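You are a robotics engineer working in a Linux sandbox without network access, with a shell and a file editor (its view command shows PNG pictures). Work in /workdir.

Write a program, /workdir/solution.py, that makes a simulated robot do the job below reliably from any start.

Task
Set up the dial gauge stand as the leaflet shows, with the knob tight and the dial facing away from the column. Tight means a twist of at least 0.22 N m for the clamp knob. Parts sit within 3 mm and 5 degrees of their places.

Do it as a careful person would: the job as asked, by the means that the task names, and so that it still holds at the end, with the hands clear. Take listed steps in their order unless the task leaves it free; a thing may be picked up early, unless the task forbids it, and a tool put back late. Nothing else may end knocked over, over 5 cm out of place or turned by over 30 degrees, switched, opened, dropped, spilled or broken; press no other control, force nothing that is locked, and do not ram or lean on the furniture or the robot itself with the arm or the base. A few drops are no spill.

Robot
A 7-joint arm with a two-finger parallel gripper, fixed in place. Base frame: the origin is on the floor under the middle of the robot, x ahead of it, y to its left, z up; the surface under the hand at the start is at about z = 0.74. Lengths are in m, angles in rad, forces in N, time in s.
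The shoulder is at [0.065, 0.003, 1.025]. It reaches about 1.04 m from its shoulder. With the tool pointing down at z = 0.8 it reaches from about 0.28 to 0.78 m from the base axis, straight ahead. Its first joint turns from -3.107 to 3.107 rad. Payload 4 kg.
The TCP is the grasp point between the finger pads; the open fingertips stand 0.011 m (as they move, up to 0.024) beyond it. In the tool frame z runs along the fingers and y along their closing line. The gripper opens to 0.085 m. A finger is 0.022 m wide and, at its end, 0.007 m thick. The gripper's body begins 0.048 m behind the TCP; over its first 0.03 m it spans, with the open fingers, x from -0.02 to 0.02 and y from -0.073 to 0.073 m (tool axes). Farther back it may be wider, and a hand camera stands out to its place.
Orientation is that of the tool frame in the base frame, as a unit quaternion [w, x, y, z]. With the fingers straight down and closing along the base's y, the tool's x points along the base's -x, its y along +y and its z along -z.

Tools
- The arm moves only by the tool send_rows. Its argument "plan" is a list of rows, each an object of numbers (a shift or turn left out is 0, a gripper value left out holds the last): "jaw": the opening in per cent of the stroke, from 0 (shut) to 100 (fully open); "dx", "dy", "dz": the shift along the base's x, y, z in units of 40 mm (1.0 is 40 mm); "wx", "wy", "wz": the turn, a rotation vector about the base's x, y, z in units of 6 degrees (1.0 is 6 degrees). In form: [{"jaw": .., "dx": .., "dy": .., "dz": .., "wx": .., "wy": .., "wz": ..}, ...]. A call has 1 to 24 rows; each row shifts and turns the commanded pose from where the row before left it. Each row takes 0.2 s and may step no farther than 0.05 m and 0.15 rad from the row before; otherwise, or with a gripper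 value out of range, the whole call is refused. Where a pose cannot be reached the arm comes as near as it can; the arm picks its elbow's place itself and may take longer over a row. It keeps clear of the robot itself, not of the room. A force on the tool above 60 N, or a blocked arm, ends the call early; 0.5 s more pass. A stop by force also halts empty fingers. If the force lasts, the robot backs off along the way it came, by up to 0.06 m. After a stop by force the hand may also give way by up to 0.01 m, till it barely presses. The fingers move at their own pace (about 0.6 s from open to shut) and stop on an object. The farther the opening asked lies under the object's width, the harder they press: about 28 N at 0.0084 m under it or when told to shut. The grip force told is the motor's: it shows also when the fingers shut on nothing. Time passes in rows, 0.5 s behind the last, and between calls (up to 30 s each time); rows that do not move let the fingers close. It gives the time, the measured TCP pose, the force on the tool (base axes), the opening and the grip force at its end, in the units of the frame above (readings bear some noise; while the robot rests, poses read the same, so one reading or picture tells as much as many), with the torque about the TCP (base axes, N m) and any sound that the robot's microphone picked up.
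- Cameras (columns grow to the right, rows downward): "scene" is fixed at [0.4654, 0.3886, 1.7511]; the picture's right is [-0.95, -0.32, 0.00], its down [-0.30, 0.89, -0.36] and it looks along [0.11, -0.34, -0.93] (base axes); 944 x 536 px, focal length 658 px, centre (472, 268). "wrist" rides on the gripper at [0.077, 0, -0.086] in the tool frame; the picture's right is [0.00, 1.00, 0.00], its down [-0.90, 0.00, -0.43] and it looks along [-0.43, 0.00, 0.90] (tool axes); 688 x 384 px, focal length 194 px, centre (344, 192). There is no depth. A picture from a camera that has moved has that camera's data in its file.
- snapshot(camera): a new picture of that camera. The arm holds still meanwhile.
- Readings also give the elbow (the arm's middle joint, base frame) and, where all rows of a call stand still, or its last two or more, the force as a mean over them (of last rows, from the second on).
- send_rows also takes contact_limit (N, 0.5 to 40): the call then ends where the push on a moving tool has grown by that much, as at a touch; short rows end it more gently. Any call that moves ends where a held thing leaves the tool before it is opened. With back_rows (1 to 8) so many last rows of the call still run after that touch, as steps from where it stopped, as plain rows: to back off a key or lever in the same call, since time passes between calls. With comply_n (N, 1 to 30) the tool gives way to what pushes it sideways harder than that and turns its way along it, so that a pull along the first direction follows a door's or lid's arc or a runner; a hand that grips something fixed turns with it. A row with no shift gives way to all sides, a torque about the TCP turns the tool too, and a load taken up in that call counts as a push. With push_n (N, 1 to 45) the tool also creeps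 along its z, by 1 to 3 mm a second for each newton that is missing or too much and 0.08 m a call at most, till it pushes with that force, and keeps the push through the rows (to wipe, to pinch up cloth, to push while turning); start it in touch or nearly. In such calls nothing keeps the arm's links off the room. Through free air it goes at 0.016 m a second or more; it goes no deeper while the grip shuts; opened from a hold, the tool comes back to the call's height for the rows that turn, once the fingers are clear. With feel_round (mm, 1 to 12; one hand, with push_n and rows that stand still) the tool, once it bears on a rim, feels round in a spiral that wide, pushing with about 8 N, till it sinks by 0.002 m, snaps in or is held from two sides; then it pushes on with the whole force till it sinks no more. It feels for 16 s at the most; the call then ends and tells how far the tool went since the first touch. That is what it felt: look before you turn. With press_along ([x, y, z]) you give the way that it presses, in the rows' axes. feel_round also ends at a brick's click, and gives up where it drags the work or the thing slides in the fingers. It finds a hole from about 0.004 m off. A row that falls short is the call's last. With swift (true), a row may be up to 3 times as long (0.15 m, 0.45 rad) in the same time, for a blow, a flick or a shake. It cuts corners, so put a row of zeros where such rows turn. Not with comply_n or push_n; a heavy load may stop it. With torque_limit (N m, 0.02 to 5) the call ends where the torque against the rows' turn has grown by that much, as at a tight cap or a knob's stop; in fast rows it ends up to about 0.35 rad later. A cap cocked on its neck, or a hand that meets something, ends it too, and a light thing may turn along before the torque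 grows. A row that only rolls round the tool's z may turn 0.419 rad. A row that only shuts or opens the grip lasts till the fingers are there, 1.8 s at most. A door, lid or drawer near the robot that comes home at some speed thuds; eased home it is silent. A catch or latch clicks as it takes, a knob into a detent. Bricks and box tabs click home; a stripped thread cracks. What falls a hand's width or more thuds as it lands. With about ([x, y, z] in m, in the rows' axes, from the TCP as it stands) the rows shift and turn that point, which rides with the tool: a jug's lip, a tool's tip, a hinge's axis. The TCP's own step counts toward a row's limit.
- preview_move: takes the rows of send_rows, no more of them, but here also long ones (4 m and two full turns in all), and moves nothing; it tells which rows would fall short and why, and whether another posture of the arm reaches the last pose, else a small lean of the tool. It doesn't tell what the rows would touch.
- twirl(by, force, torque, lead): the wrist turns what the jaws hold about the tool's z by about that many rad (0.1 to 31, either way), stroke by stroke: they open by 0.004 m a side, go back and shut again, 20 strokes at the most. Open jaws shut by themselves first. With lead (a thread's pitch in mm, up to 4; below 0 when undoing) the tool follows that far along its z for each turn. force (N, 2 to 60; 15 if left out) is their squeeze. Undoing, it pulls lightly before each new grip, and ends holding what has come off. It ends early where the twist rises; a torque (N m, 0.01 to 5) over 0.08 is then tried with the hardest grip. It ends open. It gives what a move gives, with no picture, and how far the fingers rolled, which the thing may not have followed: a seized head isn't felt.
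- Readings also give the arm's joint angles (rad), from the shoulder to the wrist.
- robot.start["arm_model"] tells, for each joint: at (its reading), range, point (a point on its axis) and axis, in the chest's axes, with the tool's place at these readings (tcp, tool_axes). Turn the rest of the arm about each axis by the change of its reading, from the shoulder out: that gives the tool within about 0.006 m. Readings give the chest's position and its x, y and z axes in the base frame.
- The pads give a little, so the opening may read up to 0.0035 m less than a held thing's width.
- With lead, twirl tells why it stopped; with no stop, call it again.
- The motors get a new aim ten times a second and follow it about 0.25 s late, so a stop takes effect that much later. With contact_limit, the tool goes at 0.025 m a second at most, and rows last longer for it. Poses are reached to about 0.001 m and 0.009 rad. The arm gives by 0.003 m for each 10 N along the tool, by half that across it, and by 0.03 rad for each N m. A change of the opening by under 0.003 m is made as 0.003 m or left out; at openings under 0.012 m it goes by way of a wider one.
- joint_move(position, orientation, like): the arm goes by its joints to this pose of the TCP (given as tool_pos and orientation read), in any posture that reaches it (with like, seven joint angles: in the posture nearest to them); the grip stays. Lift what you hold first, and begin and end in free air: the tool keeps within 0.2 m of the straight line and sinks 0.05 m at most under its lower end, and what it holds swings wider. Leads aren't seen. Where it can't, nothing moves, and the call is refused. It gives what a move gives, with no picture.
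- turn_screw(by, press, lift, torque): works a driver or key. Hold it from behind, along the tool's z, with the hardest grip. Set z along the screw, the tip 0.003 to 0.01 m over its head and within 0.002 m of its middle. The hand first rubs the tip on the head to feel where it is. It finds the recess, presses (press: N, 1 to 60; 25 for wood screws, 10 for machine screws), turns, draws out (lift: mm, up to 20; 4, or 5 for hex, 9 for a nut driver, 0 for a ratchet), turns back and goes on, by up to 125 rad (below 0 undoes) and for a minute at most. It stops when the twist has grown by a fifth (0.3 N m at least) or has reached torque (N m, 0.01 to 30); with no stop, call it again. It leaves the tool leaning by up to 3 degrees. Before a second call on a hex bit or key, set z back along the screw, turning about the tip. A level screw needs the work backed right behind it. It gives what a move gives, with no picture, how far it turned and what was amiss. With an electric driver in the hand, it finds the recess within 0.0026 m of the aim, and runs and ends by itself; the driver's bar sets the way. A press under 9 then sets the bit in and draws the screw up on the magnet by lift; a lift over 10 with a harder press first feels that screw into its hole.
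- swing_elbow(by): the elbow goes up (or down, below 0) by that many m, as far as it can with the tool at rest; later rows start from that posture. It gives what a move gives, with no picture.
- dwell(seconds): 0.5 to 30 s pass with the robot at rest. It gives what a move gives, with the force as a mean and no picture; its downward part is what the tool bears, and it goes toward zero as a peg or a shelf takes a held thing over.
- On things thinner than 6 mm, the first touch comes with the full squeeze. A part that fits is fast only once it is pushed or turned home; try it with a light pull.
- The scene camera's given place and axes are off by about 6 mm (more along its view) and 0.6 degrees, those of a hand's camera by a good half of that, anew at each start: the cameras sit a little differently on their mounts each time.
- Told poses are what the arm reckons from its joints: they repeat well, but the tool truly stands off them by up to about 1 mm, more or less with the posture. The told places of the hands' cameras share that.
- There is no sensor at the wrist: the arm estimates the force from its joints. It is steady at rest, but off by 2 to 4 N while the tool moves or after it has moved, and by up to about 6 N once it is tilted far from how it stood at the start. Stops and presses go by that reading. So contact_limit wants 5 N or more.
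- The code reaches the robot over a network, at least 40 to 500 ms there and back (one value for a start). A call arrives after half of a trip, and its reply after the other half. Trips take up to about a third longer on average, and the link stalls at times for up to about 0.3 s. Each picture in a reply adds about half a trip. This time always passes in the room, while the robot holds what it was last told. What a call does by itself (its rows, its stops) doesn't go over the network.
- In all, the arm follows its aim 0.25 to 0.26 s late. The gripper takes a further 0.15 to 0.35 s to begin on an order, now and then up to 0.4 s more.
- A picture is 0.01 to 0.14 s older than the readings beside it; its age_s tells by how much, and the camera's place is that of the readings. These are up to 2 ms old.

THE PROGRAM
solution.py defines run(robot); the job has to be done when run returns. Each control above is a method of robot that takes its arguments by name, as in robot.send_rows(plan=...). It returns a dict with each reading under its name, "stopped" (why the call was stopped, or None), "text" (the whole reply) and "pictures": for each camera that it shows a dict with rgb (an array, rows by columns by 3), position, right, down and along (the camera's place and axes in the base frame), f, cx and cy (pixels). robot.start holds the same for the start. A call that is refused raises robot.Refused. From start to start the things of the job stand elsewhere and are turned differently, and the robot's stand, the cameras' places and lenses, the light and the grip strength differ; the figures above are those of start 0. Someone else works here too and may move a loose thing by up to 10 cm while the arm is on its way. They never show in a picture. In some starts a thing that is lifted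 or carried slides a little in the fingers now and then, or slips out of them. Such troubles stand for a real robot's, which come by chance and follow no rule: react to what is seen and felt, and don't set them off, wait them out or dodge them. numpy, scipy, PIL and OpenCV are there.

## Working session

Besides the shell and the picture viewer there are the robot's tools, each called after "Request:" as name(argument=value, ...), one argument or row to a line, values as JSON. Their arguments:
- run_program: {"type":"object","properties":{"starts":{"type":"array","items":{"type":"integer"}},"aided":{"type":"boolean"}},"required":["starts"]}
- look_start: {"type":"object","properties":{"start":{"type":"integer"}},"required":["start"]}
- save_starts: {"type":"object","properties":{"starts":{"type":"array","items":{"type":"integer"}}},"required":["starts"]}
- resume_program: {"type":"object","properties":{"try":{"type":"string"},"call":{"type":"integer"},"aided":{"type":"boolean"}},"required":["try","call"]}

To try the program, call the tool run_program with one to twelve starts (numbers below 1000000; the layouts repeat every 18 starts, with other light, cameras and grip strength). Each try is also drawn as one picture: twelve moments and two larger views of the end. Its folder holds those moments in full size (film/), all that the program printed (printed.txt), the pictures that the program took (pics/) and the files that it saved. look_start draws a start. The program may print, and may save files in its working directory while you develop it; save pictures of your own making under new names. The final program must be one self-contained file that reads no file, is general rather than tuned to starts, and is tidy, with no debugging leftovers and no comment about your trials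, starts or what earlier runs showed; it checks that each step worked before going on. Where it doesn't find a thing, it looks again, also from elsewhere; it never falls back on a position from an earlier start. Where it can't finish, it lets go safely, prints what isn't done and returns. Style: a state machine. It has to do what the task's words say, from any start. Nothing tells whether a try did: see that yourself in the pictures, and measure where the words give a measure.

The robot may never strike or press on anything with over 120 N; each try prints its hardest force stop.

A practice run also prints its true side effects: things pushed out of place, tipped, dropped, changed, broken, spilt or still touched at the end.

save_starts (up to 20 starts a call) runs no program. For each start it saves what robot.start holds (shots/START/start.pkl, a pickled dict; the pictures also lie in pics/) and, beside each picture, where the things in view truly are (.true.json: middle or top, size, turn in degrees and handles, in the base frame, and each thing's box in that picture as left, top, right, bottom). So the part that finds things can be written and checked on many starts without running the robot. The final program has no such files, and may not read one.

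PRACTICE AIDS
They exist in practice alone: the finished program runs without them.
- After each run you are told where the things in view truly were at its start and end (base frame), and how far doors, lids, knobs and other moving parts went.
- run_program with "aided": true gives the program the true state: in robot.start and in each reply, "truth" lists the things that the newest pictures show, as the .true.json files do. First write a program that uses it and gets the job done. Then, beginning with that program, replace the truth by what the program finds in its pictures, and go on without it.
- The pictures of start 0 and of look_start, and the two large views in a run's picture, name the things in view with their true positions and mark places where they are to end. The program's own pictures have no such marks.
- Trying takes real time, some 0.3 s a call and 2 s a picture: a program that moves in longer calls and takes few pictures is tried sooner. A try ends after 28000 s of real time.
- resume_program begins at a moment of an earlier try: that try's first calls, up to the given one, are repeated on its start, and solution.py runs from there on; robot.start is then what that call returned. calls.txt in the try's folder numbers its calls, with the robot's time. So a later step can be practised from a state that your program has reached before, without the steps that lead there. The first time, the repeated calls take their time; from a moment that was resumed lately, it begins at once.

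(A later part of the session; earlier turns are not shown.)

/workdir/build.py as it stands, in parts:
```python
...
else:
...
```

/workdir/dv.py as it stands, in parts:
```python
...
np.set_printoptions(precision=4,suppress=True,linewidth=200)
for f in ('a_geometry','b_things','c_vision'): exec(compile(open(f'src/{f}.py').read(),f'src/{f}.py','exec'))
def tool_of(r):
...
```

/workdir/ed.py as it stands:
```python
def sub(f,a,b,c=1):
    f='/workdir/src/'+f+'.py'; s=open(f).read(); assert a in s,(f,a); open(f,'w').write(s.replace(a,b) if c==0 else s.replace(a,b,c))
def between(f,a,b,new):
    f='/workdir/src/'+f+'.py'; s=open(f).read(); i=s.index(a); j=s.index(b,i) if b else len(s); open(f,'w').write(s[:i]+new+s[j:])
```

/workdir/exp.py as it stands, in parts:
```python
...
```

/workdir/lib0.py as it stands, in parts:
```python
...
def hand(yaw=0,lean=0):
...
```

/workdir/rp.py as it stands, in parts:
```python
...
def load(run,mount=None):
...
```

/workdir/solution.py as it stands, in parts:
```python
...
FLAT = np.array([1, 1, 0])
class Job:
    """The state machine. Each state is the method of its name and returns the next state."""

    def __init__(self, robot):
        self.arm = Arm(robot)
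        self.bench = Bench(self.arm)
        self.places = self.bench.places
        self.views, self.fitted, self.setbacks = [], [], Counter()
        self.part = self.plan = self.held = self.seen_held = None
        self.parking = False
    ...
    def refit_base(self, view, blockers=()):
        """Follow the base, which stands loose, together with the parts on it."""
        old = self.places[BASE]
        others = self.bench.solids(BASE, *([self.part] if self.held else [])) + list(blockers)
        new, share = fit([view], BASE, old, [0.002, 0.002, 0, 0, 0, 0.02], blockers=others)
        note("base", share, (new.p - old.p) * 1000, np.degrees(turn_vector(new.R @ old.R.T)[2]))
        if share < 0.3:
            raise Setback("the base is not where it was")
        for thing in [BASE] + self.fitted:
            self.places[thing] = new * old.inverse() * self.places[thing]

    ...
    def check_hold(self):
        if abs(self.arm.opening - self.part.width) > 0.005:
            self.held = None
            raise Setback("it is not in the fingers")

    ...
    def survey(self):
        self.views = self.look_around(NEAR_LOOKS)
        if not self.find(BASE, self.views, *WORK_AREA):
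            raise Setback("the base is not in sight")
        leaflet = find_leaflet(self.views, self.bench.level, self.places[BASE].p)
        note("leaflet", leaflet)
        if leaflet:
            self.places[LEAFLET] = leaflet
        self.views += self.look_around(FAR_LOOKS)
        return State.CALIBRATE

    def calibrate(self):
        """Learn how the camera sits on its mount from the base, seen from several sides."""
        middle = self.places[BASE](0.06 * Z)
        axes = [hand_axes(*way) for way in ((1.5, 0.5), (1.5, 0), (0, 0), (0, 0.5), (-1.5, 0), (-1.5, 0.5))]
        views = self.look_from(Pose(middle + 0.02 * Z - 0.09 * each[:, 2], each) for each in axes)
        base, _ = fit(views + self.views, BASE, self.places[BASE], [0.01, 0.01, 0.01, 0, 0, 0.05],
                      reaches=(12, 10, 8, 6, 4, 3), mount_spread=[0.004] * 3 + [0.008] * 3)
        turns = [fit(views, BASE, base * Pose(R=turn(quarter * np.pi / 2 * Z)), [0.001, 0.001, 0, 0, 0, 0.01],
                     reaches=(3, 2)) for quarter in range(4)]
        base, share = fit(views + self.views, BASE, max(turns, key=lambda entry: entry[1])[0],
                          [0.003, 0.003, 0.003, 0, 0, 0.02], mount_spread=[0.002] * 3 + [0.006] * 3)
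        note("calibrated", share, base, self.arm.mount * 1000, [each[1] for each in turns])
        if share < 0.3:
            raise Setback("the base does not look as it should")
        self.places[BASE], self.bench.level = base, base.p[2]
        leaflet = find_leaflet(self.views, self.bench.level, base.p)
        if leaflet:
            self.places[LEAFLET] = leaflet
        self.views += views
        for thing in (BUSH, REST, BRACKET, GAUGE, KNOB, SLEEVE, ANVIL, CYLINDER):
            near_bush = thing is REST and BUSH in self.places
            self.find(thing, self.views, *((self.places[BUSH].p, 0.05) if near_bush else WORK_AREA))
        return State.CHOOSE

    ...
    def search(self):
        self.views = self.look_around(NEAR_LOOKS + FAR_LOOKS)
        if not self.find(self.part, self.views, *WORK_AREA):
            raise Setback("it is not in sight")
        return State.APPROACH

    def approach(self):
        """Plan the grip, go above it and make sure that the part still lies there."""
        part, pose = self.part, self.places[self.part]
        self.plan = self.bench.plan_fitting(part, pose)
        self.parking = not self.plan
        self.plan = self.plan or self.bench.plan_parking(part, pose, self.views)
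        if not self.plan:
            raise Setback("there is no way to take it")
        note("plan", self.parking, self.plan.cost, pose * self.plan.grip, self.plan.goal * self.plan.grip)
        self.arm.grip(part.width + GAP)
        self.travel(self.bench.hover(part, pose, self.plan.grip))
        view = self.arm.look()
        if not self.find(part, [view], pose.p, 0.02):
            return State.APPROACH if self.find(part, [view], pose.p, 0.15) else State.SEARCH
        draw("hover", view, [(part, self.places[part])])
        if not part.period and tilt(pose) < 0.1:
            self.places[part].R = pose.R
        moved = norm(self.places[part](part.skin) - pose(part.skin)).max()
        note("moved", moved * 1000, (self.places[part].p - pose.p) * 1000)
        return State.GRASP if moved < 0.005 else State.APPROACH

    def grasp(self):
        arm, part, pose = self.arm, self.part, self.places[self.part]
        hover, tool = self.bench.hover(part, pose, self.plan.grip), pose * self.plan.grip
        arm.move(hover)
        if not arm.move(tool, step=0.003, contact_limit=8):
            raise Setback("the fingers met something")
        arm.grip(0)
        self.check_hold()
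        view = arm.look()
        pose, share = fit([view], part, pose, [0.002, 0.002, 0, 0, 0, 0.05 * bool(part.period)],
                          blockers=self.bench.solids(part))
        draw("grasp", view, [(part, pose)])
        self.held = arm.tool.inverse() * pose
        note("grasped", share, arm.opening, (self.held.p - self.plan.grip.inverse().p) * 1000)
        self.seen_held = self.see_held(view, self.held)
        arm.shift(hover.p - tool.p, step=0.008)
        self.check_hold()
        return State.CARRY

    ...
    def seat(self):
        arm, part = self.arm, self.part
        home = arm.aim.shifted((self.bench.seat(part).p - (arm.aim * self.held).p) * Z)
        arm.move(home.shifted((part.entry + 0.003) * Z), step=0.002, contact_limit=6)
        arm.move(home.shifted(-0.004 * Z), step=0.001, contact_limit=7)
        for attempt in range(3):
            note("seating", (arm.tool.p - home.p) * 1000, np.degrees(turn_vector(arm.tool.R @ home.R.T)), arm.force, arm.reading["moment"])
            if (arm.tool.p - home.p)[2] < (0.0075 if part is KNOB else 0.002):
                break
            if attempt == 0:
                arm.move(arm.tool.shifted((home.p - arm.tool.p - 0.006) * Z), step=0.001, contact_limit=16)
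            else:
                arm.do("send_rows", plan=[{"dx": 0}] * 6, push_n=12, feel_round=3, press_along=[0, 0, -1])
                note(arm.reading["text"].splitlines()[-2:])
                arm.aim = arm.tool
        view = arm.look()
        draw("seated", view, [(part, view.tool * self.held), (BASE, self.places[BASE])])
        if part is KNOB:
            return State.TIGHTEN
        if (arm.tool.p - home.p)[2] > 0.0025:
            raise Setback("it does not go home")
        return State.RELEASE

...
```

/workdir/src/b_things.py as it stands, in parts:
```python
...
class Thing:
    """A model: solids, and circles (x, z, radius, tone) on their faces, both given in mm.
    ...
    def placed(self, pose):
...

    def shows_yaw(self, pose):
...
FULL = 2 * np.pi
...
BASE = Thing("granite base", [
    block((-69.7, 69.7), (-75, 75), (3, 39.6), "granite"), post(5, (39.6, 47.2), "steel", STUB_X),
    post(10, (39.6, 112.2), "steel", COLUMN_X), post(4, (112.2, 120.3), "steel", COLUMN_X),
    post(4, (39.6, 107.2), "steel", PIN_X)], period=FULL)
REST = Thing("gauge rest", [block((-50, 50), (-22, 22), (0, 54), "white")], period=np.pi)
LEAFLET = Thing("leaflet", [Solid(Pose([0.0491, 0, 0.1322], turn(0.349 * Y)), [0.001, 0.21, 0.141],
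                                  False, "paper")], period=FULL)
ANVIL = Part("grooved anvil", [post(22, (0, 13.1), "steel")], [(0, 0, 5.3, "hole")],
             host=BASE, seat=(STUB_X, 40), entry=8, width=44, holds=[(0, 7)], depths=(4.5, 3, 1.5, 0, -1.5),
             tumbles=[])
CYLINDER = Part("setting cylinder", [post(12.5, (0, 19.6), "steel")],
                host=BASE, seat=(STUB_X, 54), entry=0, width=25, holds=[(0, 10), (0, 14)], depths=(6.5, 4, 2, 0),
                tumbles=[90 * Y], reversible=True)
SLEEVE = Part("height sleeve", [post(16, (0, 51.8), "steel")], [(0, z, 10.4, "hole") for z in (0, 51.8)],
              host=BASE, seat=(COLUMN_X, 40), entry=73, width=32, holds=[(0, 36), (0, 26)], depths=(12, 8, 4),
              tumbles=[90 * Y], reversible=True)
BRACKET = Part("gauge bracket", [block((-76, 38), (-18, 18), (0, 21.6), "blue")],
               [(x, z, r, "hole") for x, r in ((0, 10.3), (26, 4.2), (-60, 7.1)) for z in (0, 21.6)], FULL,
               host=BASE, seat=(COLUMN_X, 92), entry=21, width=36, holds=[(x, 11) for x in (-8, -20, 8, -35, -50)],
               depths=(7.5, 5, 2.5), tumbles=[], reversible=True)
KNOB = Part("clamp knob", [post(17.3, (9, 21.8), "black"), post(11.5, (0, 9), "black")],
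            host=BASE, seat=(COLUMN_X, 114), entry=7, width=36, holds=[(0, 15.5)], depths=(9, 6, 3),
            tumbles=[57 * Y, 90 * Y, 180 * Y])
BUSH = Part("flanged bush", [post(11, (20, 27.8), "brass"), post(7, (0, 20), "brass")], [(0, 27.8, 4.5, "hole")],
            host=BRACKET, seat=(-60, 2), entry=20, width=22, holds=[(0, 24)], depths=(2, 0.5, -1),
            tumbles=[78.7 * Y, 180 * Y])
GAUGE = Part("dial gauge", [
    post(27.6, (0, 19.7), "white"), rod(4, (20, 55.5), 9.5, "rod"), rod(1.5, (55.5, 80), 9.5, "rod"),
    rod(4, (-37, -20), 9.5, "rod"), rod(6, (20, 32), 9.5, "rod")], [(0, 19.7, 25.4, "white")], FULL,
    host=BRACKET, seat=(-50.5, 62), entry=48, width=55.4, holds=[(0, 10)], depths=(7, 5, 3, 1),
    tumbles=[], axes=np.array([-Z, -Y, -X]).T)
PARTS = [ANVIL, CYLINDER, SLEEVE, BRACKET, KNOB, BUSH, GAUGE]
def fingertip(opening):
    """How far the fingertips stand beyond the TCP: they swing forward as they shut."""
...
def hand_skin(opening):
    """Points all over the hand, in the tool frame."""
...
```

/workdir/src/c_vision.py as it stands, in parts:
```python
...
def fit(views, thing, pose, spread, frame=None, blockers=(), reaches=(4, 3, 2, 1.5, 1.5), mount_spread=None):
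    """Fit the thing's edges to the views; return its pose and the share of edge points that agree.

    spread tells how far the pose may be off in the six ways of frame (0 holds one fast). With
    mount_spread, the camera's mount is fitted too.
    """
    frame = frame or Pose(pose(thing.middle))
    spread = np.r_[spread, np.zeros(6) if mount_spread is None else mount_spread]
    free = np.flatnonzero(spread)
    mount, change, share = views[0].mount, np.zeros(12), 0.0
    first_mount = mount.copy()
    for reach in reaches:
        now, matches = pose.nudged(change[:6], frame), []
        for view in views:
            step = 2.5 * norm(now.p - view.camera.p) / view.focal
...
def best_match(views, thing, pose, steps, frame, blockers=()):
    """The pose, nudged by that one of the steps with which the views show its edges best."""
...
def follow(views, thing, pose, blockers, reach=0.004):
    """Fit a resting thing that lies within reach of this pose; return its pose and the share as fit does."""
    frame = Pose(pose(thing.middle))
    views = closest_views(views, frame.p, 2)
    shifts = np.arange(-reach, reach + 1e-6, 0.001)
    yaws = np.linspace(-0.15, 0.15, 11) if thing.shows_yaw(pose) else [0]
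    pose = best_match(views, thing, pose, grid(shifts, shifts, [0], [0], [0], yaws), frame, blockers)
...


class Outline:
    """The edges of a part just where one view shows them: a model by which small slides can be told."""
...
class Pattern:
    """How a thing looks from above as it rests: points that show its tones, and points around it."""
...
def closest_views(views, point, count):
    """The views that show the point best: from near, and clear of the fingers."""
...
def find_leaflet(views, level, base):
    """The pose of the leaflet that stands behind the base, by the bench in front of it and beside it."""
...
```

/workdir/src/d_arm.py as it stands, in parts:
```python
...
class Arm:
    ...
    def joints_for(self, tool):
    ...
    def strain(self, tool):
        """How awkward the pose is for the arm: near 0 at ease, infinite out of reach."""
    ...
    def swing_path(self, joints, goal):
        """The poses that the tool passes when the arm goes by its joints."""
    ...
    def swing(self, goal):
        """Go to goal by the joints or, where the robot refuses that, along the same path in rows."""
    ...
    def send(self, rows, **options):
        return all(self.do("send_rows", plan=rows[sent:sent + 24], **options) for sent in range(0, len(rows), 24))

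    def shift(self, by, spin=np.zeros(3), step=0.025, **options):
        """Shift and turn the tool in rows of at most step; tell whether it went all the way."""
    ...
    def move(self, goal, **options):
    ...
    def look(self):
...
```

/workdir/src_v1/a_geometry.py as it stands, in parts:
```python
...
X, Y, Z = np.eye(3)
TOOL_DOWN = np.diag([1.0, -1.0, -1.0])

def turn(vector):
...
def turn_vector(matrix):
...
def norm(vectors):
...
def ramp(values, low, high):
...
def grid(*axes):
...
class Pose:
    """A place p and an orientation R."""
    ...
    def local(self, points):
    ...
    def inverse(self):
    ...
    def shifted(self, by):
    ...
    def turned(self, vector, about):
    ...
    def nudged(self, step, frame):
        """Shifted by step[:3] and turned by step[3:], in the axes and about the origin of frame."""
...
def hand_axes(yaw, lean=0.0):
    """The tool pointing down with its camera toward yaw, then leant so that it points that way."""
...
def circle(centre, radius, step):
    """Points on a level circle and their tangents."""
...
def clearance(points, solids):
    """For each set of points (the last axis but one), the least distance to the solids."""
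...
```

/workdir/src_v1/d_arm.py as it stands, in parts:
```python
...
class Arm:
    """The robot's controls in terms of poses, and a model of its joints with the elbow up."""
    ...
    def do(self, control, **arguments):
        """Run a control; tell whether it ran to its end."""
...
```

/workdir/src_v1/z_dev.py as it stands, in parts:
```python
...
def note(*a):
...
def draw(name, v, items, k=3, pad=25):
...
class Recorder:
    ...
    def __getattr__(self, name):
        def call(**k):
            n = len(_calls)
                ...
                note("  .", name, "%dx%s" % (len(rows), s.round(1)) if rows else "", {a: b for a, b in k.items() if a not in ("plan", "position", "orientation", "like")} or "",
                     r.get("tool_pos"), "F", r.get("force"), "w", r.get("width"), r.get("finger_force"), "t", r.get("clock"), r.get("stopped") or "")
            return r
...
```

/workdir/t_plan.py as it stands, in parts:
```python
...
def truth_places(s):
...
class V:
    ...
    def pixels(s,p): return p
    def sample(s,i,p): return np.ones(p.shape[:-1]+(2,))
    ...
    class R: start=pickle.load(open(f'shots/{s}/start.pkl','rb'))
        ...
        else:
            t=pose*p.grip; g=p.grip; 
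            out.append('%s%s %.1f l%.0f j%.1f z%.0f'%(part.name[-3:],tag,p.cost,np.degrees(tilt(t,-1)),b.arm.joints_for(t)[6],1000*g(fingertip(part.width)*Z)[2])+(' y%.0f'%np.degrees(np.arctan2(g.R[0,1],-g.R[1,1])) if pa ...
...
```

```bash
cd /workdir && cat > src/e_plan.py <<'E'
# ---------------------------------------------------------------------------- planning

GAP = 0.012                 # how much wider than a part the fingers open
MARGIN = 0.02               # clearance on the way from place to place
TALLEST = 0.05              # on that way, everything stays above parts that have not been seen
Plan = namedtuple("Plan", "cost pose grip goal")    # the part's pose, the tool in its frame, where it goes


def line(a, b):
    return [a.shifted(share * (b.p - a.p)) for share in np.linspace(0, 1, 2 + int(norm(b.p - a.p) / 0.012))]


def tilt(pose, upright=1):
    return np.arccos(np.clip(upright * pose.R[2, 2], -1, 1))


class Bench:
    """What is known of the bench, its level and the place of each thing, and the ways over it."""

    def __init__(self, arm):
        self.arm, self.level, self.places = arm, 0.74, {}

    def solids(self, *without):
        return [solid for thing, pose in self.places.items() if thing not in without for solid in thing.placed(pose)]

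    def seat(self, part):
        return (self.places[part.host] if part.host in self.seated() else self.seat(part.host)) * part.seat

    def seated(self):
        """The base and the parts that sit in their places on it."""
        things = [BASE] if BASE in self.places else []
        for part in PARTS:
            if part.host in things and part in self.places:
                off = (self.places[part.host] * part.seat).inverse() * self.places[part]
                if norm(off.p) < 0.0027 and (norm(turn_vector(off.R)) if part.period else tilt(off)) < 0.07:
                    things.append(part)
        return things

    def stand(self):
        """One model of the base with the parts on it."""
        return Thing("stand", BASE.solids + [solid.placed(self.places[BASE].inverse() * self.places[part])
                                             for part in self.seated()[1:] for solid in part.solids], period=FULL)

    def move_stand(self, pose):
        for part in self.seated()[1:]:
            self.places[part] = pose * self.places[BASE].inverse() * self.places[part]
        self.places[BASE] = pose

    def room(self, poses, skin, part=None, floor=0.0):
        """The least clearance of the skin at these poses, from the bench and from all but the part."""
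        points = np.array([pose(skin) for pose in poses])
        room = min(clearance(points, self.solids(part, LEAFLET)).min(), points[..., 2].min() - self.level - floor)
        if LEAFLET in self.places:
            room = min(room, clearance(points, LEAFLET.placed(self.places[LEAFLET])).min() - 0.012)
        return room

    def is_free(self, tool, skin, part=None):
        return self.arm.strain(tool) < np.inf and self.room([tool], skin, part, TALLEST) > MARGIN

    def route(self, goal, skin, part):
        """Two poses between which the arm can swing, with straight ways from here and to goal, or None."""
        def ways_out(pose):
            inward = -pose.p * FLAT / norm(pose.p[:2])
            least = min(self.room([pose], skin, part) - 0.002, 0.006)
            for up, back in itertools.product((0, 0.02, 0.04, 0.07, 0.1, 0.14, 0.2), (0, 0.04, 0.12)):
                out = pose.shifted(up * Z + back * inward)
                if self.is_free(out, skin, part) and self.room(line(pose, out), skin, part) > least:
                    yield up + 1.5 * back, out

        start = self.arm.aim
        exits = list(ways_out(start))
        if self.room([start], skin, part, TALLEST) > MARGIN:
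            exits.append((0, start))
        pairs = itertools.product(exits, list(ways_out(goal)))
        for (length, out), (_, into) in sorted(pairs, key=lambda pair: 1.2 * pair[0][0] + pair[1][0]):
            joints = self.arm.joints_for(out) if length else np.array(self.arm.reading["joint angles"])
            if self.room(self.arm.swing_path(joints, into), skin, part, TALLEST) > 0.8 * MARGIN:
                return out, into
        return None

    @staticmethod
    def hover(part, pose, grip):
        """The tool drawn back from its grip till the fingertips are clear of the part."""
        points = grip.local(part.skin)
        nearest = points[np.abs(points[:, 0]) < 0.02, 2].min()
        return pose * grip * Pose((nearest - 0.012 - fingertip(part.width + GAP)) * Z)

    def effort(self, tool):
        return self.arm.strain(tool) + tilt(tool, -1)

    def finger_room(self, part, pose, grip):
        """The clearance of the hand as it comes in round the part and shuts."""
        tool, hover = pose * grip, self.hover(part, pose, grip)
        skin = hand_skin(part.width + GAP)
        if self.arm.strain(hover) == np.inf or clearance(tool(skin), part.placed(pose)) < 0.002:
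            return 0.0
        return min(self.room([tool], hand_skin(part.width), part), self.room(line(tool, hover), skin, part))

    def plan(self, part, pose, goals):
        """The best way to take the part at pose to one of the goals, or None.

        goals tells for a grip where the part may go, as pairs of an added cost and a pose.
        """
        def grip_at(axes, hold, depth):
            return Pose(hold - (fingertip(part.width) - depth) * axes[:, 2], axes)

        ways = [hand_axes(*way) for way in grid(np.radians(np.arange(0, 360, 180 if part is BRACKET else 15)),
                                                np.radians(np.arange(-180, 180, 7.5)))]
        picks = []
        for start, axes in itertools.product([pose * alias for alias in part.aliases], ways):
            if start.R[2] @ axes[:, 2] < -0.5 and abs(start.R[2] @ axes[:, 1]) < 0.1:
                picks += [(self.effort(start * grip_at(axes, hold, part.depths[0])) + 0.15 * rank, start, axes, hold)
                          for rank, hold in enumerate(part.holds)]
        best = Plan(np.inf, None, None, None)
        for cost, start, axes, hold in sorted(picks, key=lambda pick: pick[0]):
            if cost >= best.cost:
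                break
            for rank, depth in enumerate(part.depths):
                grip = grip_at(axes, hold, depth)
                drops = sorted(((cost + 0.1 * rank + extra + self.effort(goal * grip), goal)
                                for extra, goal in goals(grip)), key=lambda drop: drop[0])
                drops = [drop for drop in drops if drop[0] < best.cost]
                room = self.finger_room(part, start, grip) if drops else 0
                if room > 0.0018:
                    tight = 0.3 * ramp(-room, -0.0024, -0.0018)
                    best = next((Plan(total + tight, start, grip, goal) for total, goal in drops
                                 if total + tight < best.cost and self.finger_room(part, goal, grip) > 0.0015), best)
        return best if best.grip else None

    def plan_fitting(self, part, pose):
        """The best way to take the part from pose straight to its seat, or None."""
        seat = self.seat(part)
        most_tilt = {GAUGE: 1.6, KNOB: 0.01}.get(part, 0.8)
        falls = (0, 0.004, 0.008) if part is BUSH else (0,)

        def goals(grip):
            tool = seat * grip
            if tilt(tool, -1) > most_tilt:
                return []
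            if part.period:
                return [(abs(tool.R[2, 1]), seat)]
            facing = np.arctan2(-grip.R[0, 1], grip.R[1, 1]) + np.pi
            return [(0.5 * abs(yaw) + 100 * fall, seat * Pose(fall * Z, turn((yaw - facing) * Z)))
                    for yaw in (0, -0.5, 0.5, -1, 1, -1.6, 1.6) for fall in falls]

        return self.plan(part, pose, goals)

    def plan_parking(self, part, pose, views):
        """The best way to set the part down on a free spot, as nearly upright as can be, or None."""
        spots = grid(np.arange(0.4, 0.72, 0.02), np.arange(-0.4, 0.5, 0.02), [self.level])
        patch = spots[:, None] + np.vstack([circle(0, radius, 0.03)[0] for radius in (0.03, 0.07)])
        seen = sum(view.sample(np.dstack([view.tones["bench"] * view.free, view.free]), view.pixels(patch)).sum(1)
                   for view in views)
        room = np.min([solid.distance(spots + 0.01 * Z) for solid in self.solids(part)], 0)
        merit = (np.minimum(room, 0.12) - 0.1 * norm(spots - pose.p) - 0.3 * np.abs(norm(spots[:, :2]) - 0.56)
                 + 0.1 * np.minimum(seen[:, 0] / (seen[:, 1] + 1), 0.85))
        spot = spots[merit.argmax()]
        goals = []
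        for resting, yaw in itertools.product(part.restings, np.arange(0, FULL, np.pi / 6)):
            goal = Pose(spot, turn(yaw * Z)) * resting
            goal = goal.shifted((spot - goal(part.middle)) * FLAT)
            if tilt(goal) < max(0.1, tilt(pose) - 0.3) and self.room([goal.shifted(0.012 * Z)], part.skin, part) > 0.01:
                onward = self.plan_fitting(part, goal) if part.period else Plan(3 * tilt(goal), None, None, None)
                if onward:
                    goals.append((onward.cost, goal))
        return self.plan(part, pose, lambda grip: goals)


E
cat > src/f_job.py <<'E'
# ---------------------------------------------------------------------------- the job

State = Enum("State", "SURVEY CALIBRATE CHOOSE SEARCH INSPECT APPROACH GRASP CARRY PARK ALIGN SEAT TIGHTEN "
                      "RELEASE CHECK RECOVER FINISH GIVE_UP END")
MOST_VISITS = {State.SURVEY: 3, State.SEARCH: 5, State.RECOVER: 8}      # for each part; 14 for other states
NEAR_LOOKS = [(0.47, 0.62, 0.3), (0.47, 0, 0.3), (0.47, -0.55, 0.3), (0.6, 0, 0.7)]     # distance, bearing, lean
FAR_LOOKS = [(0.70, -0.36, 0.3), (0.68, 0.03, 0.3), (0.70, 0.42, 0.3)]
SIDES = [(1.5, 0), (-1.5, 0), (0, 0.1), (0.7, 0.6), (-0.7, 0.6), (0, 0.6), (0, 1)]      # yaw, lean
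WORK_AREA = np.array([0.65, 0.05, 0]), 0.6                                              # middle, radius
LOOSE = [BUSH, REST, BRACKET, GAUGE, KNOB, SLEEVE, ANVIL, CYLINDER]                     # the plainest last
BUSH_IN_REST = 0.042
WIDE_OPEN = 0.085
TWIST = 0.35                # N m, half as much again as a tight knob needs
THREAD_PITCH = 1.25         # mm


class Setback(Exception):
    """A step did not work; resume is the state to go on from, once the hand is empty."""

    def __init__(self, text, resume=State.INSPECT):
        super().__init__(text)
        self.resume = resume


class Job:
    """The state machine. Each state is the method of its name and returns the next state."""

    def __init__(self, robot):
        self.arm = Arm(robot)
        self.bench = Bench(self.arm)
        self.places = self.bench.places
        self.views = []             # the latest views of the whole bench
        self.part = None            # the part whose turn it is
        self.spot = None            # where to look for it
        self.plan = None            # how it is taken, and where to
        self.offset = None          # that goal in the frame of its seat, None for a goal on the bench
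        self.held = None            # its pose in the tool frame, while the fingers hold it
        self.outline = None         # its edges as they looked when it was taken
        self.tight = False
        self.setback = None         # the last setback
        self.resume = None          # the state to go on from when a part has been put back

    def run(self):
        state, visits = State.SURVEY, Counter()
        while state is not State.END:
            visits[state, self.part] += 1
            if visits[state, self.part] > MOST_VISITS.get(state, 14):
                state = State.GIVE_UP
            note("STATE", state.name, self.part and self.part.name)
            try:
                state = getattr(self, state.name.lower())()
            except (Setback, self.arm.robot.Refused) as trouble:
                note("SETBACK", trouble)
                self.setback = trouble if isinstance(trouble, Setback) else Setback(str(trouble), State.SURVEY)
                state = State.END if state is State.GIVE_UP else State.RECOVER

    # -- moving

    def travel(self, goal):
        """Go to goal, clear of everything known; tell whether there is a way."""
        arm, skin = self.arm, hand_skin(self.arm.opening)
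        if self.held:
            skin = np.vstack([skin, self.held(self.part.skin)])
        route = self.bench.route(goal, skin, self.part if self.held else None)
        if not route:
            return False
        out, into = route
        if ((norm(out.p - arm.aim.p) > 0.005 and not arm.move(out)) or not arm.swing(into)
                or (norm(goal.p - into.p) > 0.005 and not arm.move(goal, contact_limit=10))):
            raise Setback("the arm was stopped on its way")
        return True

    def holds_part(self):
        return abs(self.arm.opening - self.part.width) < 0.005 and self.arm.reading["finger_force"] > 5

    def check_hold(self):
        if not self.holds_part():
            raise Setback("it is not in the fingers")

    def goal(self):
        return self.bench.seat(self.part) * self.offset if self.offset else self.plan.goal

    # -- looking

    def look_from(self, poses):
        skin = hand_skin(self.arm.opening)
        return [self.arm.look() for pose in poses if self.bench.is_free(pose, skin) and self.travel(pose)]

    def look_around(self, looks):
        return self.look_from(Pose(turn(bearing * Z) @ [distance, 0, self.bench.level + 0.23], hand_axes(bearing, lean))
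                              for distance, bearing, lean in looks)

    def look_at(self, point, sides=SIDES):
        """Two views of the point, from the first of the sides that leave room for the hand."""
        poses, skin = [], hand_skin(self.arm.opening)
        for yaw, lean in sides:
            axes = hand_axes(np.arctan2(point[1], point[0]) + yaw, lean)
            tools = [Pose(point - distance * axes[:, 2], axes) for distance in (0.1, 0.13, 0.17, 0.22)]
            poses += [tool for tool in tools if self.bench.is_free(tool, skin)][:1]
        return self.look_from(poses[:2])

    def on_seat(self, part, views):
        """How well the views show the part on or near its seat, and its pose there."""
        seat, others = self.bench.seat(part), self.bench.solids(part)
        frame, shifts = Pose(seat.p), np.arange(-0.012, 0.0121, 0.001)
        if part.entry:
            steps, spread = grid([0], [0], np.arange(0, min(part.entry, 0.025), 0.001), [0], [0], [0]), [0, 0, 0.002]
        else:
            steps, spread = grid(shifts, shifts, [0], [0], [0], [0]), [0.002, 0.002, 0]
        views = closest_views(views, seat.p, 2)
        pose = best_match(views, part, seat, steps, frame, others)
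        pose, share = fit(views, part, pose, spread + [0, 0.02 * (part is BRACKET), 0.01 * (part is BRACKET)], frame,
                          others, reaches=(3, 2, 1.5, 1.5))
        note("on seat", part.name, share, (pose.p - seat.p) * 1000, np.degrees(turn_vector(pose.R @ seat.R.T)))
        return share, pose

    def find(self, thing, views, centre, radius, least):
        """Look for the thing around centre and enter its place; tell whether it was found.

        The part whose turn it is may have fallen, so it is sought in every way and on every top.
        """
        bench, fallen = self.bench, thing is self.part
        tops = [(bench.solids(thing), bench.level, "bench", centre, radius)]
        for host in (BASE, REST):
            if fallen and host in self.places and norm((self.places[host].p - centre)[:2]) < radius + 0.1:
                top, *others = host.placed(self.places[host])
                tops.append((others + bench.solids(thing, host), top.pose.p[2] + top.half[2], top.tone,
                             top.pose.p, norm(top.half[:2])))
        ways = list(itertools.product(thing.restings if fallen else thing.restings[:1], tops))
        if thing is BUSH:
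            ways.append((Pose(), (bench.solids(BUSH, REST), bench.level + BUSH_IN_REST, "white", centre, radius)))
        sightings = [Pattern(thing, resting).search(views, *top) for resting, top in ways]
        if fallen:
            sightings.append(self.on_seat(thing, views))
        merit, pose = max(sightings, key=lambda sighting: sighting[0])
        note("find", thing.name, merit, pose, [each[0] for each in sightings])
        if merit > least:
            draw("find", closest_views(views, pose.p, 1)[0], [(thing, pose)])
            self.places[thing] = pose
        return merit > least

    def find_others(self, views, centre, radius):
        """Enter the places of the other things around centre that are new or have moved."""
        for thing in LOOSE:
            pose = self.places.get(thing)
            if thing is self.part or (thing in self.bench.seated() and thing is not CYLINDER):
                continue
            if not pose:
                near_bush = thing is REST and BUSH in self.places
                self.find(thing, views, *((self.places[BUSH].p, 0.05) if near_bush else (centre, radius)), 0.25)
            elif norm((pose.p - centre)[:2]) < radius:
                if follow(views, thing, pose, self.bench.solids(thing))[1] < 0.45:
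                    self.find(thing, views, centre, radius, 0.55)

    def follow_stand(self, view):
        """Keep up with the base, which stands loose, and with the bracket, which has some play on it."""
        bench, old = self.bench, self.places[BASE]
        others = bench.solids(self.part, *bench.seated())
        others += self.part.placed(view.tool * self.held if self.held else self.places[self.part])
        new, share = fit([view], bench.stand(), old, [0.002, 0.002, 0, 0, 0, 0.02], blockers=others)
        note("stand", share, (new.p - old.p) * 1000, np.degrees(turn_vector(new.R @ old.R.T)[2]))
        if share < 0.3:
            raise Setback("the base is not where it was", State.SURVEY)
        step = np.r_[new.p - old.p, turn_vector(new.R @ old.R.T)]
        bench.move_stand(old.nudged(step * (1 if norm(step[:3]) > 0.002 else 0.4), Pose(old.p)))
        if self.tight and self.part is BUSH:
            seat = bench.seat(BRACKET)
            self.places[BRACKET], share = fit([view], BRACKET, seat, [0, 0.0003, 0, 0, 0, 0.01], Pose(seat.p, seat.R),
                                              others + bench.solids(BRACKET, BUSH), reaches=(3, 2, 1.5))
            note("bracket", share, (self.places[BRACKET].p - seat.p) * 1000, np.degrees(turn_vector(self.places[BRACKET].R @ seat.R.T)[2]))

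    def follow_held(self, view):
        """Keep up with the held part, which may slide or tip in the fingers."""
        part, pose = self.part, view.tool * self.held
        hold = min(part.holds, key=lambda each: norm(self.held(each)))
        frame = Pose(pose(hold), view.tool.R)
        shifts, tips = np.arange(-0.009, 0.0091, 0.001), np.linspace(-0.2, 0.2, 9) if part.period else [0]
        seen = best_match([view], self.outline, pose, grid(shifts, [0], shifts, [0], tips, [0]), frame)
        seen, share = fit([view], self.outline, seen, [0.002, 0.0005, 0.002, 0, 0.15 * max(tips), 0], frame,
                          reaches=(3, 2, 1.5, 1.5))
        _, unmoved = fit([view], self.outline, pose, [0.0005, 0.0005, 0.0005, 0, 0, 0], frame, reaches=(1.5,))
        slide = norm(seen(part.skin) - pose(part.skin)).max()
        note("held", share, unmoved, (seen(hold) - pose(hold)) * 1000, np.degrees(turn_vector(seen.R @ pose.R.T)))
        if slide > 0.0015 and share > max(0.45, unmoved + 0.1):
            self.held = view.tool.inverse() * seen
        elif unmoved < 0.3:
            raise Setback("it has shifted in the fingers")

    # -- the states

    def survey(self):
        """Look over the whole bench and find the base."""
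        bench = self.bench
        self.arm.grip(WIDE_OPEN)
        self.views = self.look_around(NEAR_LOOKS)
        merit, base = Pattern(bench.stand(), Pose()).search(self.views, [], bench.level, "bench", *WORK_AREA)
        note("base", merit, base)
        if merit > 0.2:
            bench.move_stand(base)
            self.note_leaflet()
        self.views += self.look_around(FAR_LOOKS) if BASE in self.places else []
        if merit <= 0.2:
            raise Setback("the base is not in sight", State.SURVEY)
        return State.CALIBRATE

    def note_leaflet(self):
        leaflet = find_leaflet(self.views, self.bench.level, self.places[BASE].p)
        if leaflet:
            self.places[LEAFLET] = leaflet

    def calibrate(self):
        """Learn how the camera sits on its mount from the base, seen from several sides; find the parts."""
        bench, stand = self.bench, self.bench.stand()
        middle = self.places[BASE]((stand.skin[:, 2].max() - 0.04) * Z)
        axes = [hand_axes(*way) for way in ((1.5, 0.5), (1.5, 0), (0, 0), (0, 0.5), (-1.5, 0), (-1.5, 0.5))]
        views = self.look_from(Pose(middle - 0.09 * each[:, 2], each) for each in axes)
        self.views += views
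        base, _ = fit(self.views, stand, self.places[BASE], [0.01, 0.01, 0.01, 0, 0, 0.05],
                      reaches=(12, 10, 8, 6, 4, 3), mount_spread=[0.004] * 3 + [0.008] * 3)
        turns = [fit(views or self.views, stand, base * Pose(R=turn(quarter * np.pi / 2 * Z)),
                     [0.001, 0.001, 0, 0, 0, 0.01], reaches=(3, 2)) for quarter in range(4)]
        base, share = fit(self.views, stand, max(turns, key=lambda entry: entry[1])[0],
                          [0.003, 0.003, 0.003, 0, 0, 0.02], mount_spread=[0.002] * 3 + [0.006] * 3)
        note("calibrated", share, base, self.arm.mount * 1000, [each[1] for each in turns])
        if share < 0.3:
            raise Setback("the base does not look as it should", State.SURVEY)
        bench.move_stand(base)
        bench.level = base.p[2]
        self.note_leaflet()
        if self.part and not self.find(self.part, self.views, *WORK_AREA, 0.25):
            self.places.pop(self.part, None)
        self.find_others(self.views, *WORK_AREA)
        return State.CHOOSE

    def left_to_do(self):
        return [part for part in PARTS if part not in self.bench.seated() or (part is KNOB and not self.tight)]

    def choose(self):
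        """Take the next part in the leaflet's order."""
        self.part = next(iter(self.left_to_do()), None)
        if not self.part:
            return State.FINISH
        return State.APPROACH if self.part in self.places else State.SEARCH

    def search(self):
        """Look for the part all over the bench."""
        self.arm.grip(WIDE_OPEN)
        self.views = self.look_around(NEAR_LOOKS + FAR_LOOKS)
        if not self.find(self.part, self.views, *WORK_AREA, 0.25):
            raise Setback("it is not in sight", State.SURVEY)
        self.find_others(self.views, *WORK_AREA)
        self.spot = self.places[self.part](self.part.middle)
        return State.INSPECT

    def inspect(self):
        """Look closely at the spot where the part ought to be."""
        self.arm.grip(WIDE_OPEN)
        views, spot = self.look_at(self.spot), self.spot
        self.places.pop(self.part, None)
        if not views or not self.find(self.part, views, spot, 0.17, 0.42):
            return State.SEARCH
        self.find_others(views, spot, 0.12)
        self.spot = self.places[self.part](self.part.middle)
        return State.INSPECT if norm((self.spot - spot)[:2]) > 0.05 else State.CHOOSE

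    def approach(self):
        """Plan the grip, go before it and make sure that the part still lies there."""
        bench, part, pose = self.bench, self.part, self.places[self.part]
        self.spot = pose(part.middle)
        fitting = bench.plan_fitting(part, pose)
        self.plan = fitting or bench.plan_parking(part, pose, self.views)
        if not self.plan:
            raise Setback("there is no way to take it")
        self.offset = fitting and bench.seat(part).inverse() * fitting.goal
        pose = self.places[part] = self.plan.pose
        note("plan", "fit" if fitting else "park", self.plan.cost, pose * self.plan.grip, self.plan.goal * self.plan.grip)
        self.arm.grip(part.width + GAP)
        if not self.travel(bench.hover(part, pose, self.plan.grip)):
            raise Setback("there is no clear way to it")
        view = self.arm.look()
        seen, share = follow([view], part, pose, bench.solids(part))
        moved = norm(seen(part.skin) - pose(part.skin)).max()
        draw("hover", view, [(part, seen)])
        note("hover", share, moved * 1000, (seen.p - pose.p) * 1000, np.degrees(turn_vector(seen.R @ pose.R.T)[2]))
        if share < 0.42:
            return State.INSPECT
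        self.places[part] = seen
        return State.GRASP if moved < 0.005 else State.APPROACH

    def grasp(self):
        """Take the part, see how it sits in the fingers and lift it."""
        arm, part, pose = self.arm, self.part, self.places[self.part]
        hover = self.bench.hover(part, pose, self.plan.grip)
        arm.move(hover)
        if not arm.move(pose * self.plan.grip, step=0.003, contact_limit=8):
            arm.move(hover, step=0.008)
            raise Setback("the fingers met something")
        arm.grip(0)
        self.held = self.plan.grip.inverse()
        self.check_hold()
        view, others = arm.look(), self.bench.solids(part)
        pose, share = fit([view], part, pose, [0.002, 0.002, 0, 0, 0, 0.05 * part.shows_yaw(pose)], blockers=others)
        draw("grasp", view, [(part, pose)])
        note("grasped", share, arm.opening, ((arm.tool.inverse() * pose).p - self.held.p) * 1000, np.degrees(turn_vector(pose.R @ (arm.tool * self.held).R.T)))
        self.places[part], self.held = pose, arm.tool.inverse() * pose
        self.outline = Outline(view, part, pose, others)
        off = pose.p - self.bench.seat(part).p
        if self.offset and norm(off[:2]) < 0.003 and off[2] < part.entry - 0.002 and part.entry:
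            return State.SEAT
        arm.shift(0.025 * Z, step=0.008)
        self.check_hold()
        return State.CARRY

    def carry(self):
        above = self.part.entry + 0.016 if self.offset else 0.02
        if not self.travel(self.goal().shifted(above * Z) * self.held.inverse()):
            raise Setback("there is no clear way with it")
        self.check_hold()
        return State.ALIGN if self.offset else State.PARK

    def park(self):
        """Set the part down."""
        self.arm.shift(-0.028 * Z, step=0.0012, contact_limit=6)
        self.places[self.part] = self.goal()
        return State.RELEASE

    def align(self):
        """Bring the part straight above its seat."""
        arm, part = self.arm, self.part
        for _ in range(3):
            view = arm.look()
            self.follow_held(view)
            self.follow_stand(view)
            draw("align", view, [(part, view.tool * self.held), (self.bench.stand(), self.places[BASE])])
            now, goal = arm.aim * self.held, self.goal()
            note("align", (now.p - goal.p) * 1000, np.degrees(turn_vector(now.R @ goal.R.T)))
            spin = turn_vector(goal.R @ now.R.T) if part.period else np.cross(now.R[:, 2], Z)
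            tool = arm.aim.turned(spin, now.p).shifted((goal.p - now.p) * FLAT)
            far = norm(tool.p - arm.aim.p) > 0.002
            arm.move(tool, step=0.008)
            self.check_hold()
            if not far:
                break
        return State.SEAT

    def seat(self):
        """Lower the part till it is home: lightly, then firmly, then feeling round for its guide."""
        arm, part = self.arm, self.part
        home = self.goal().p[2] + (part.entry - 0.0005) * (part is KNOB)

        def left():
            return (arm.tool * self.held).p[2] - home

        def lower(to, **options):
            arm.move(arm.tool.shifted((to - left()) * Z), **options)

        beyond = 0.004 if self.offset.p[2] < 0.001 else 0
        arm.shift(-(left() + beyond) * Z, step=0.0012, contact_limit=7)
        for feel in (0, 3, 6):
            self.check_hold()
            note("seating", left() * 1000, arm.force, arm.reading["moment"])
            if left() < (0.005 if feel or not part.entry else 0.002):
                break
            if feel and part.entry:
                arm.do("send_rows", plan=[{"dz": 0}] * 6, push_n=12, feel_round=feel, press_along=[0, 0, -1])
                arm.aim = arm.tool
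            lower(-1.5 * beyond, step=0.001, contact_limit=16)
        self.check_hold()
        note("seated", left() * 1000, arm.force)
        if left() > 0.006:
            raise Setback("it does not go home")
        self.places[part] = self.goal()
        return State.TIGHTEN if part is KNOB else State.RELEASE

    def tighten(self):
        """Screw the knob down till it resists the twist twice running, the second time at once."""
        arm, resisted = self.arm, False
        for _ in range(5):
            arm.do("twirl", by=18, force=20, torque=TWIST, lead=THREAD_PITCH)
            resists = "torque asked for" in (arm.reading["stopped"] or "")
            note("twirl", arm.reading["fingers rolled"], arm.reading["stopped"])
            self.tight = resisted and resists and arm.reading["fingers rolled"] < 1.5
            if self.tight or (arm.reading["stopped"] and not resists):
                break
            resisted = resists
        arm.aim = arm.tool
        return State.RELEASE

    def release(self):
        """Let go and draw the fingers back."""
        arm, part = self.arm, self.part
        arm.grip(part.width + GAP)
        pose, grip, self.held = arm.tool * self.held, self.held.inverse(), None
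        self.spot = pose(part.middle)
        arm.move(self.bench.hover(part, pose, grip), step=0.008)
        resume, self.resume = self.resume, None
        return resume or (State.CHECK if self.offset else State.APPROACH)

    def check(self):
        """See whether the part sits in its place."""
        part, view = self.part, self.arm.look()
        self.follow_stand(view)
        share, pose = self.on_seat(part, [view])
        draw("check", view, [(part, pose), (BASE, self.places[BASE])])
        self.places[part] = pose
        if share < 0.45 or part not in self.bench.seated():
            return State.INSPECT
        self.places[part] = self.bench.seat(part) if part.entry else pose
        return State.CHOOSE

    def recover(self):
        """After a setback: put a held part back where it came from, or note where it fell."""
        arm, part = self.arm, self.part
        arm.aim = arm.tool
        if self.held and self.holds_part():
            low = (arm.tool * self.held).p[2] - self.bench.seat(part).p[2]
            arm.shift(np.clip(part.entry + 0.016 - low, 0.005, 0.09) * Z, step=0.004, contact_limit=15)
            self.offset, self.resume = None, State.SURVEY
            self.plan = self.plan._replace(goal=self.plan.pose)
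            return State.CARRY
        if self.held:
            self.spot = np.r_[(arm.tool * self.held)(part.middle)[:2], self.bench.level]
            self.places.pop(part, None)
            self.held = self.resume = None
            arm.grip(part.width + GAP)
            arm.shift(-0.02 * arm.tool.R[:, 2], step=0.008)
        return self.setback.resume if self.spot is not None and part else State.SURVEY

    def finish(self):
        """Draw the hand clear and look the stand over."""
        self.arm.grip(WIDE_OPEN)
        views = self.look_at(self.places[BASE](0.09 * Z), [(0.9, 0.9), (-0.9, 0.9), (0, 0.9)] + SIDES)
        unseen = [part.name for part in PARTS if not views or self.on_seat(part, views)[0] < 0.3]
        draw("finish", views[-1], [(self.bench.stand(), self.places[BASE])])
        print("The stand is set up." + (f" Not seen in the last look: {', '.join(unseen)}." if unseen else ""))
        return State.END

    def give_up(self):
        """Say what is not done, set down what is held and draw the hand clear."""
        arm = self.arm
        print(f"Not done: {', '.join(part.name for part in self.left_to_do()) or 'the last look'}."
              f" Last trouble: {self.setback or 'it was not found in place'}.")
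        arm.aim = arm.tool
        if self.held and self.holds_part():
            arm.shift((self.bench.level - (arm.tool * self.held)(self.part.skin)[:, 2].min() - 0.005) * Z,
                      step=0.002, contact_limit=6)
            arm.grip(self.part.width + GAP)
            arm.shift(-0.04 * arm.tool.R[:, 2], step=0.008)
        self.held = None
        self.look_around(NEAR_LOOKS[1:2])
        return State.END


def run(robot):
    Job(robot).run()
E
python - <<'E'
exec(open('/workdir/ed.py').read())
sub('a_geometry','TOOL_DOWN =','FLAT = X + Y\nTOOL_DOWN =')
sub('c_vision','''    views = closest_views(views, frame.p, 2)
    shifts''','''    views = closest_views(views, frame.p, 2)
    shifts''')
sub('c_vision','frame = frame or Pose(pose(thing.middle))','frame = frame or Pose(pose(thing.middle))')
E
sed -i 's/t=pose\*p.grip; g=p.grip;/t=p.pose*p.grip; g=p.grip;/' t_plan.py; python build.py dev && (python t_plan.py 0 1 2 3 4 5 6 7 8 > /tmp/a.txt 2>&1 & python t_plan.py 9 10 11 12 13 14 15 16 17 > /tmp/b.txt 2>&1; wait; cat /tmp/a.txt /tmp/b.txt)
```

```text
0 vil 0.1 l0 j0.0 z2|der 0.4 l8 j-0.1 z6|eve 0.0 l0 j-0.1 z24|ket 0.2 l0 j-2.1 z3 y0|nob 0.1 l0 j-0.1 z6|ush 0.0 l0 j-0.1 z22|uge 3.1 l30 j1.5 z9 y-45 2s
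1 vil 0.0 l0 j0.0 z2|der 0.0 l0 j0.0 z3|eve 0.0 l0 j0.1 z24|ket 0.1 l0 j1.4 z3 y0|nob 0.0 l0 j0.2 z6|ush 0.4 l8 j0.0 z24|uge 2.2 l23 j0.7 z7 y-165 3s
2 vil 0.0 l0 j0.0 z2|der 0.8 l8 j-0.0 z6|eve 0.0 l0 j-0.0 z24|ket 0.1 l0 j-0.9 z3 y0|nob 0.0 l0 j0.0 z7|ush 0.0 l0 j-0.0 z22|uge 2.9 l23 j0.4 z7 y45 3s
3 vil 0.0 l0 j-0.0 z2|der 0.0 l0 j0.0 z4|eve 0.0 l0 j0.1 z24|ket 2.1 l0 j-2.8 z3 y0|nobPARK 0.7 l8 j-0.6 z7|ush 0.0 l0 j-0.1 z22|uge 1.6 l0 j0.0 z3 y180 2s
4 vil 0.0 l0 j-0.0 z2|der 0.0 l0 j0.1 z4|eve 0.0 l0 j0.0 z24|ket 0.7 l8 j0.6 z6 y0|nobPARK 0.7 l15 j-0.1 z7|ush 0.4 l8 j0.1 z24|ugePARK 4.1 l15 j0.4 z7 y120 31s
5 vil 0.4 l8 j0.1 z4|der 0.4 l8 j0.1 z6|eve 0.0 l0 j-0.0 z24|ket 0.1 l0 j0.6 z3 y0|nob 0.0 l0 j0.1 z6|ush 0.4 l0 j0.1 z22|uge 1.8 l8 j0.7 z5 y180 2s
6 vil 0.0 l0 j0.1 z2|der 0.7 l15 j0.0 z6|eve 0.0 l0 j0.1 z24|ket 2.0 l23 j0.4 z9 y0|nob 0.0 l0 j0.0 z6|ush 0.0 l0 j-0.0 z22|ugePARK 2.2 l8 j0.1 z5 y135 7s
7 vil 0.0 l0 j0.0 z2|der 0.0 l0 j0.0 z4|eve 0.3 l8 j-0.1 z24|ketPARK 1.7 l30 j0.3 z9 y180|nob 0.0 l0 j-0.0 z6|ush 0.4 l8 j-0.1 z24|uge 1.6 l0 j-0.4 z3 y180 2s
8 vil 0.0 l0 j-0.1 z2|der 0.9 l15 j-0.4 z6|eve 0.0 l0 j-0.1 z24|ket 0.0 l0 j-0.3 z3 y0|nob 0.0 l0 j-0.1 z6|ush 0.0 l0 j0.0 z22|uge 2.5 l15 j2.2 z5 y-150 2s
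9 vil 0.0 l0 j0.0 z2|der 0.0 l0 j0.1 z4|eve 0.0 l0 j-0.0 z24|ket 3.8 l38 j-0.1 z9 y180|nob 0.5 l0 j0.1 z6|ush 0.7 l15 j-0.1 z25|uge 2.0 l30 j0.8 z9 y180 3s
10 vil 0.0 l0 j0.1 z2|der 1.0 l15 j0.1 z6|eve 0.0 l0 j0.1 z24|ket 0.0 l0 j0.4 z3 y0|nob 0.0 l0 j-0.0 z6|ush 0.4 l8 j-0.1 z24|uge 2.0 l30 j-0.9 z9 y180 2s
11 vil 0.2 l0 j-0.0 z2|der 0.0 l0 j-0.1 z4|eve 0.0 l0 j-0.1 z24|ketPARK 1.8 l30 j-2.0 z9 y0|nob 0.8 l0 j-0.1 z6|ush 0.0 l0 j0.1 z22|uge 2.2 l23 j-1.7 z7 y-165 3s
12 vil 0.0 l0 j0.1 z2|der 0.0 l0 j-0.1 z4|eve 0.3 l8 j-0.3 z24|ket 0.0 l0 j-0.4 z3 y0|nob 0.0 l0 j0.0 z6|ush 0.0 l0 j-0.0 z22|ugePARK 2.8 l15 j-0.1 z5 y135 13s
13 vil 0.0 l0 j-0.1 z2|der 0.0 l0 j-0.1 z4|eve 0.1 l0 j-0.1 z24|ket 0.1 l0 j-0.1 z3 y0|nob 0.0 l0 j0.4 z6|ush 0.4 l8 j0.1 z24|uge 2.0 l30 j-0.9 z9 y180 2s
14 vil 0.0 l0 j-0.0 z2|der 1.3 l15 j0.0 z6|eve 0.0 l0 j0.1 z24|ketPARK 1.7 l30 j0.3 z9 y180|nob 0.1 l0 j0.6 z6|ush 0.0 l0 j-0.1 z22|uge 2.1 l0 j-2.4 z3 y-165 2s
15 vil 0.4 l8 j0.0 z4|der 0.0 l0 j0.1 z4|eve 0.0 l0 j0.0 z24|ket 0.2 l0 j-1.5 z3 y0|nob 0.6 l0 j0.1 z6|ush 1.5 l23 j-0.0 z22|uge 1.7 l0 j-1.7 z3 y180 1s
16 vil 1.5 l23 j-0.1 z7|der 0.0 l0 j-0.1 z4|eve 0.3 l8 j0.1 z24|ket 0.5 l8 j-1.1 z6 y0|nobPARK 0.0 l0 j-0.2 z6|ush 0.0 l0 j-0.1 z22|uge 1.7 l0 j1.0 z3 y180 2s
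17 vil 0.0 l0 j0.1 z2|der 0.0 l0 j-0.1 z4|eve 0.0 l0 j0.0 z24|ket 3.7 l30 j1.1 z9 y0|nob 0.0 l0 j0.0 z7|ush 0.0 l0 j0.1 z22|uge 1.8 l0 j1.9 z3 y180 2s
```

```bash
cd /workdir && cat > /tmp/t16.py <<'E'
import sys; sys.argv=['x']; __name__='m'
exec(open('/workdir/t_plan.py').read())
class R: start=pickle.load(open('shots/16/start.pkl','rb'))
b=Bench(Arm(R)); b.places.update(truth_places(16)); print(b.places[BASE].p, b.places[LEAFLET].p, b.arm.shoulder, b.arm.links, R.start['arm_model']['range'])
for p in PARTS[:4]: b.places[p]=b.seat(p)
seat=b.seat(KNOB)
for dz in (0,0.007,0.03,0.05):
    t=Pose(seat.p+(0.0065+fingertip(.036)+dz)*Z,hand_axes(0)); print(t.p,b.arm.joints_for(t),b.arm.strain(t),norm(t.p+b.arm.links[2]*Z-b.arm.shoulder),b.room([t],hand_skin(0.048),KNOB))
for s in range(18):
    st=pickle.load(open(f'shots/{s}/start.pkl','rb')); print(s,st['chest position'],end='; ')
E
python /tmp/t16.py; grep -l . runs/008_start16/*.txt; cat runs/008_start16/calls.txt | head -30
```

```text
[0.73 0.09 0.74] [0.88 0.19 0.74] [0.06 0.   1.02] [0.42 0.31 0.31] [[-3.05433, 3.05433], [-2.19911, 2.19911], [-3.05433, 3.05433], [0.03491, 2.53073], [-3.05433, 3.05433], [-2.04204, 2.04204], [-3.05433, 3.05433]]
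[0.76 0.09 0.88] [ 0.13  1.22  0.    0.28 -0.    1.65 -0.13] 1.42574061753155 0.7284313233240168 0.010529370150599137
[0.76 0.09 0.89] [ 0.13  1.23  0.    0.24 -0.    1.68 -0.13] inf 0.7300837846833135 0.016763178586318535
[0.76 0.09 0.91] [ 0.13  1.3   0.    0.   -0.    1.84 -0.13] inf 0.7359560881053223 0.03769574507849074
[0.76 0.09 0.93] [ 0.13  1.27  0.    0.   -0.    1.87 -0.13] inf 0.7416046638870983 0.05895870162095587
0 [-0.0001, 0.0001, 1.0249]; 1 [0.0, -0.0001, 1.0248]; 2 [0.0, -0.0, 1.0248]; 3 [-0.0, 0.0001, 1.0248]; 4 [0.0001, -0.0001, 1.0249]; 5 [-0.0, -0.0001, 1.0248]; 6 [0.0002, 0.0001, 1.0248]; 7 [-0.0, 0.0001, 1.0248]; 8 [0.0001, 0.0001, 1.0246]; 9 [0.0001, 0.0001, 1.0248]; 10 [0.0001, -0.0002, 1.0248]; 11 [0.0001, 0.0002, 1.0249]; 12 [-0.0, 0.0, 1.0247]; 13 [-0.0, -0.0001, 1.0249]; 14 [-0.0, 0.0, 1.0249]; 15 [0.0001, 0.0001, 1.0248]; 16 [0.0001, -0.0, 1.0249]; 17 [0.0, 0.0001, 1.0248]; runs/008_start16/calls.txt
1 8.2 s joint_move
2 8.4 s snapshot
3 11.0 s send_rows
4 11.3 s snapshot
5 13.7 s send_rows
6 13.9 s snapshot
7 16.2 s send_rows
8 16.4 s snapshot
9 18.6 s send_rows
10 18.9 s snapshot
11 21.3 s send_rows
12 21.5 s snapshot
```

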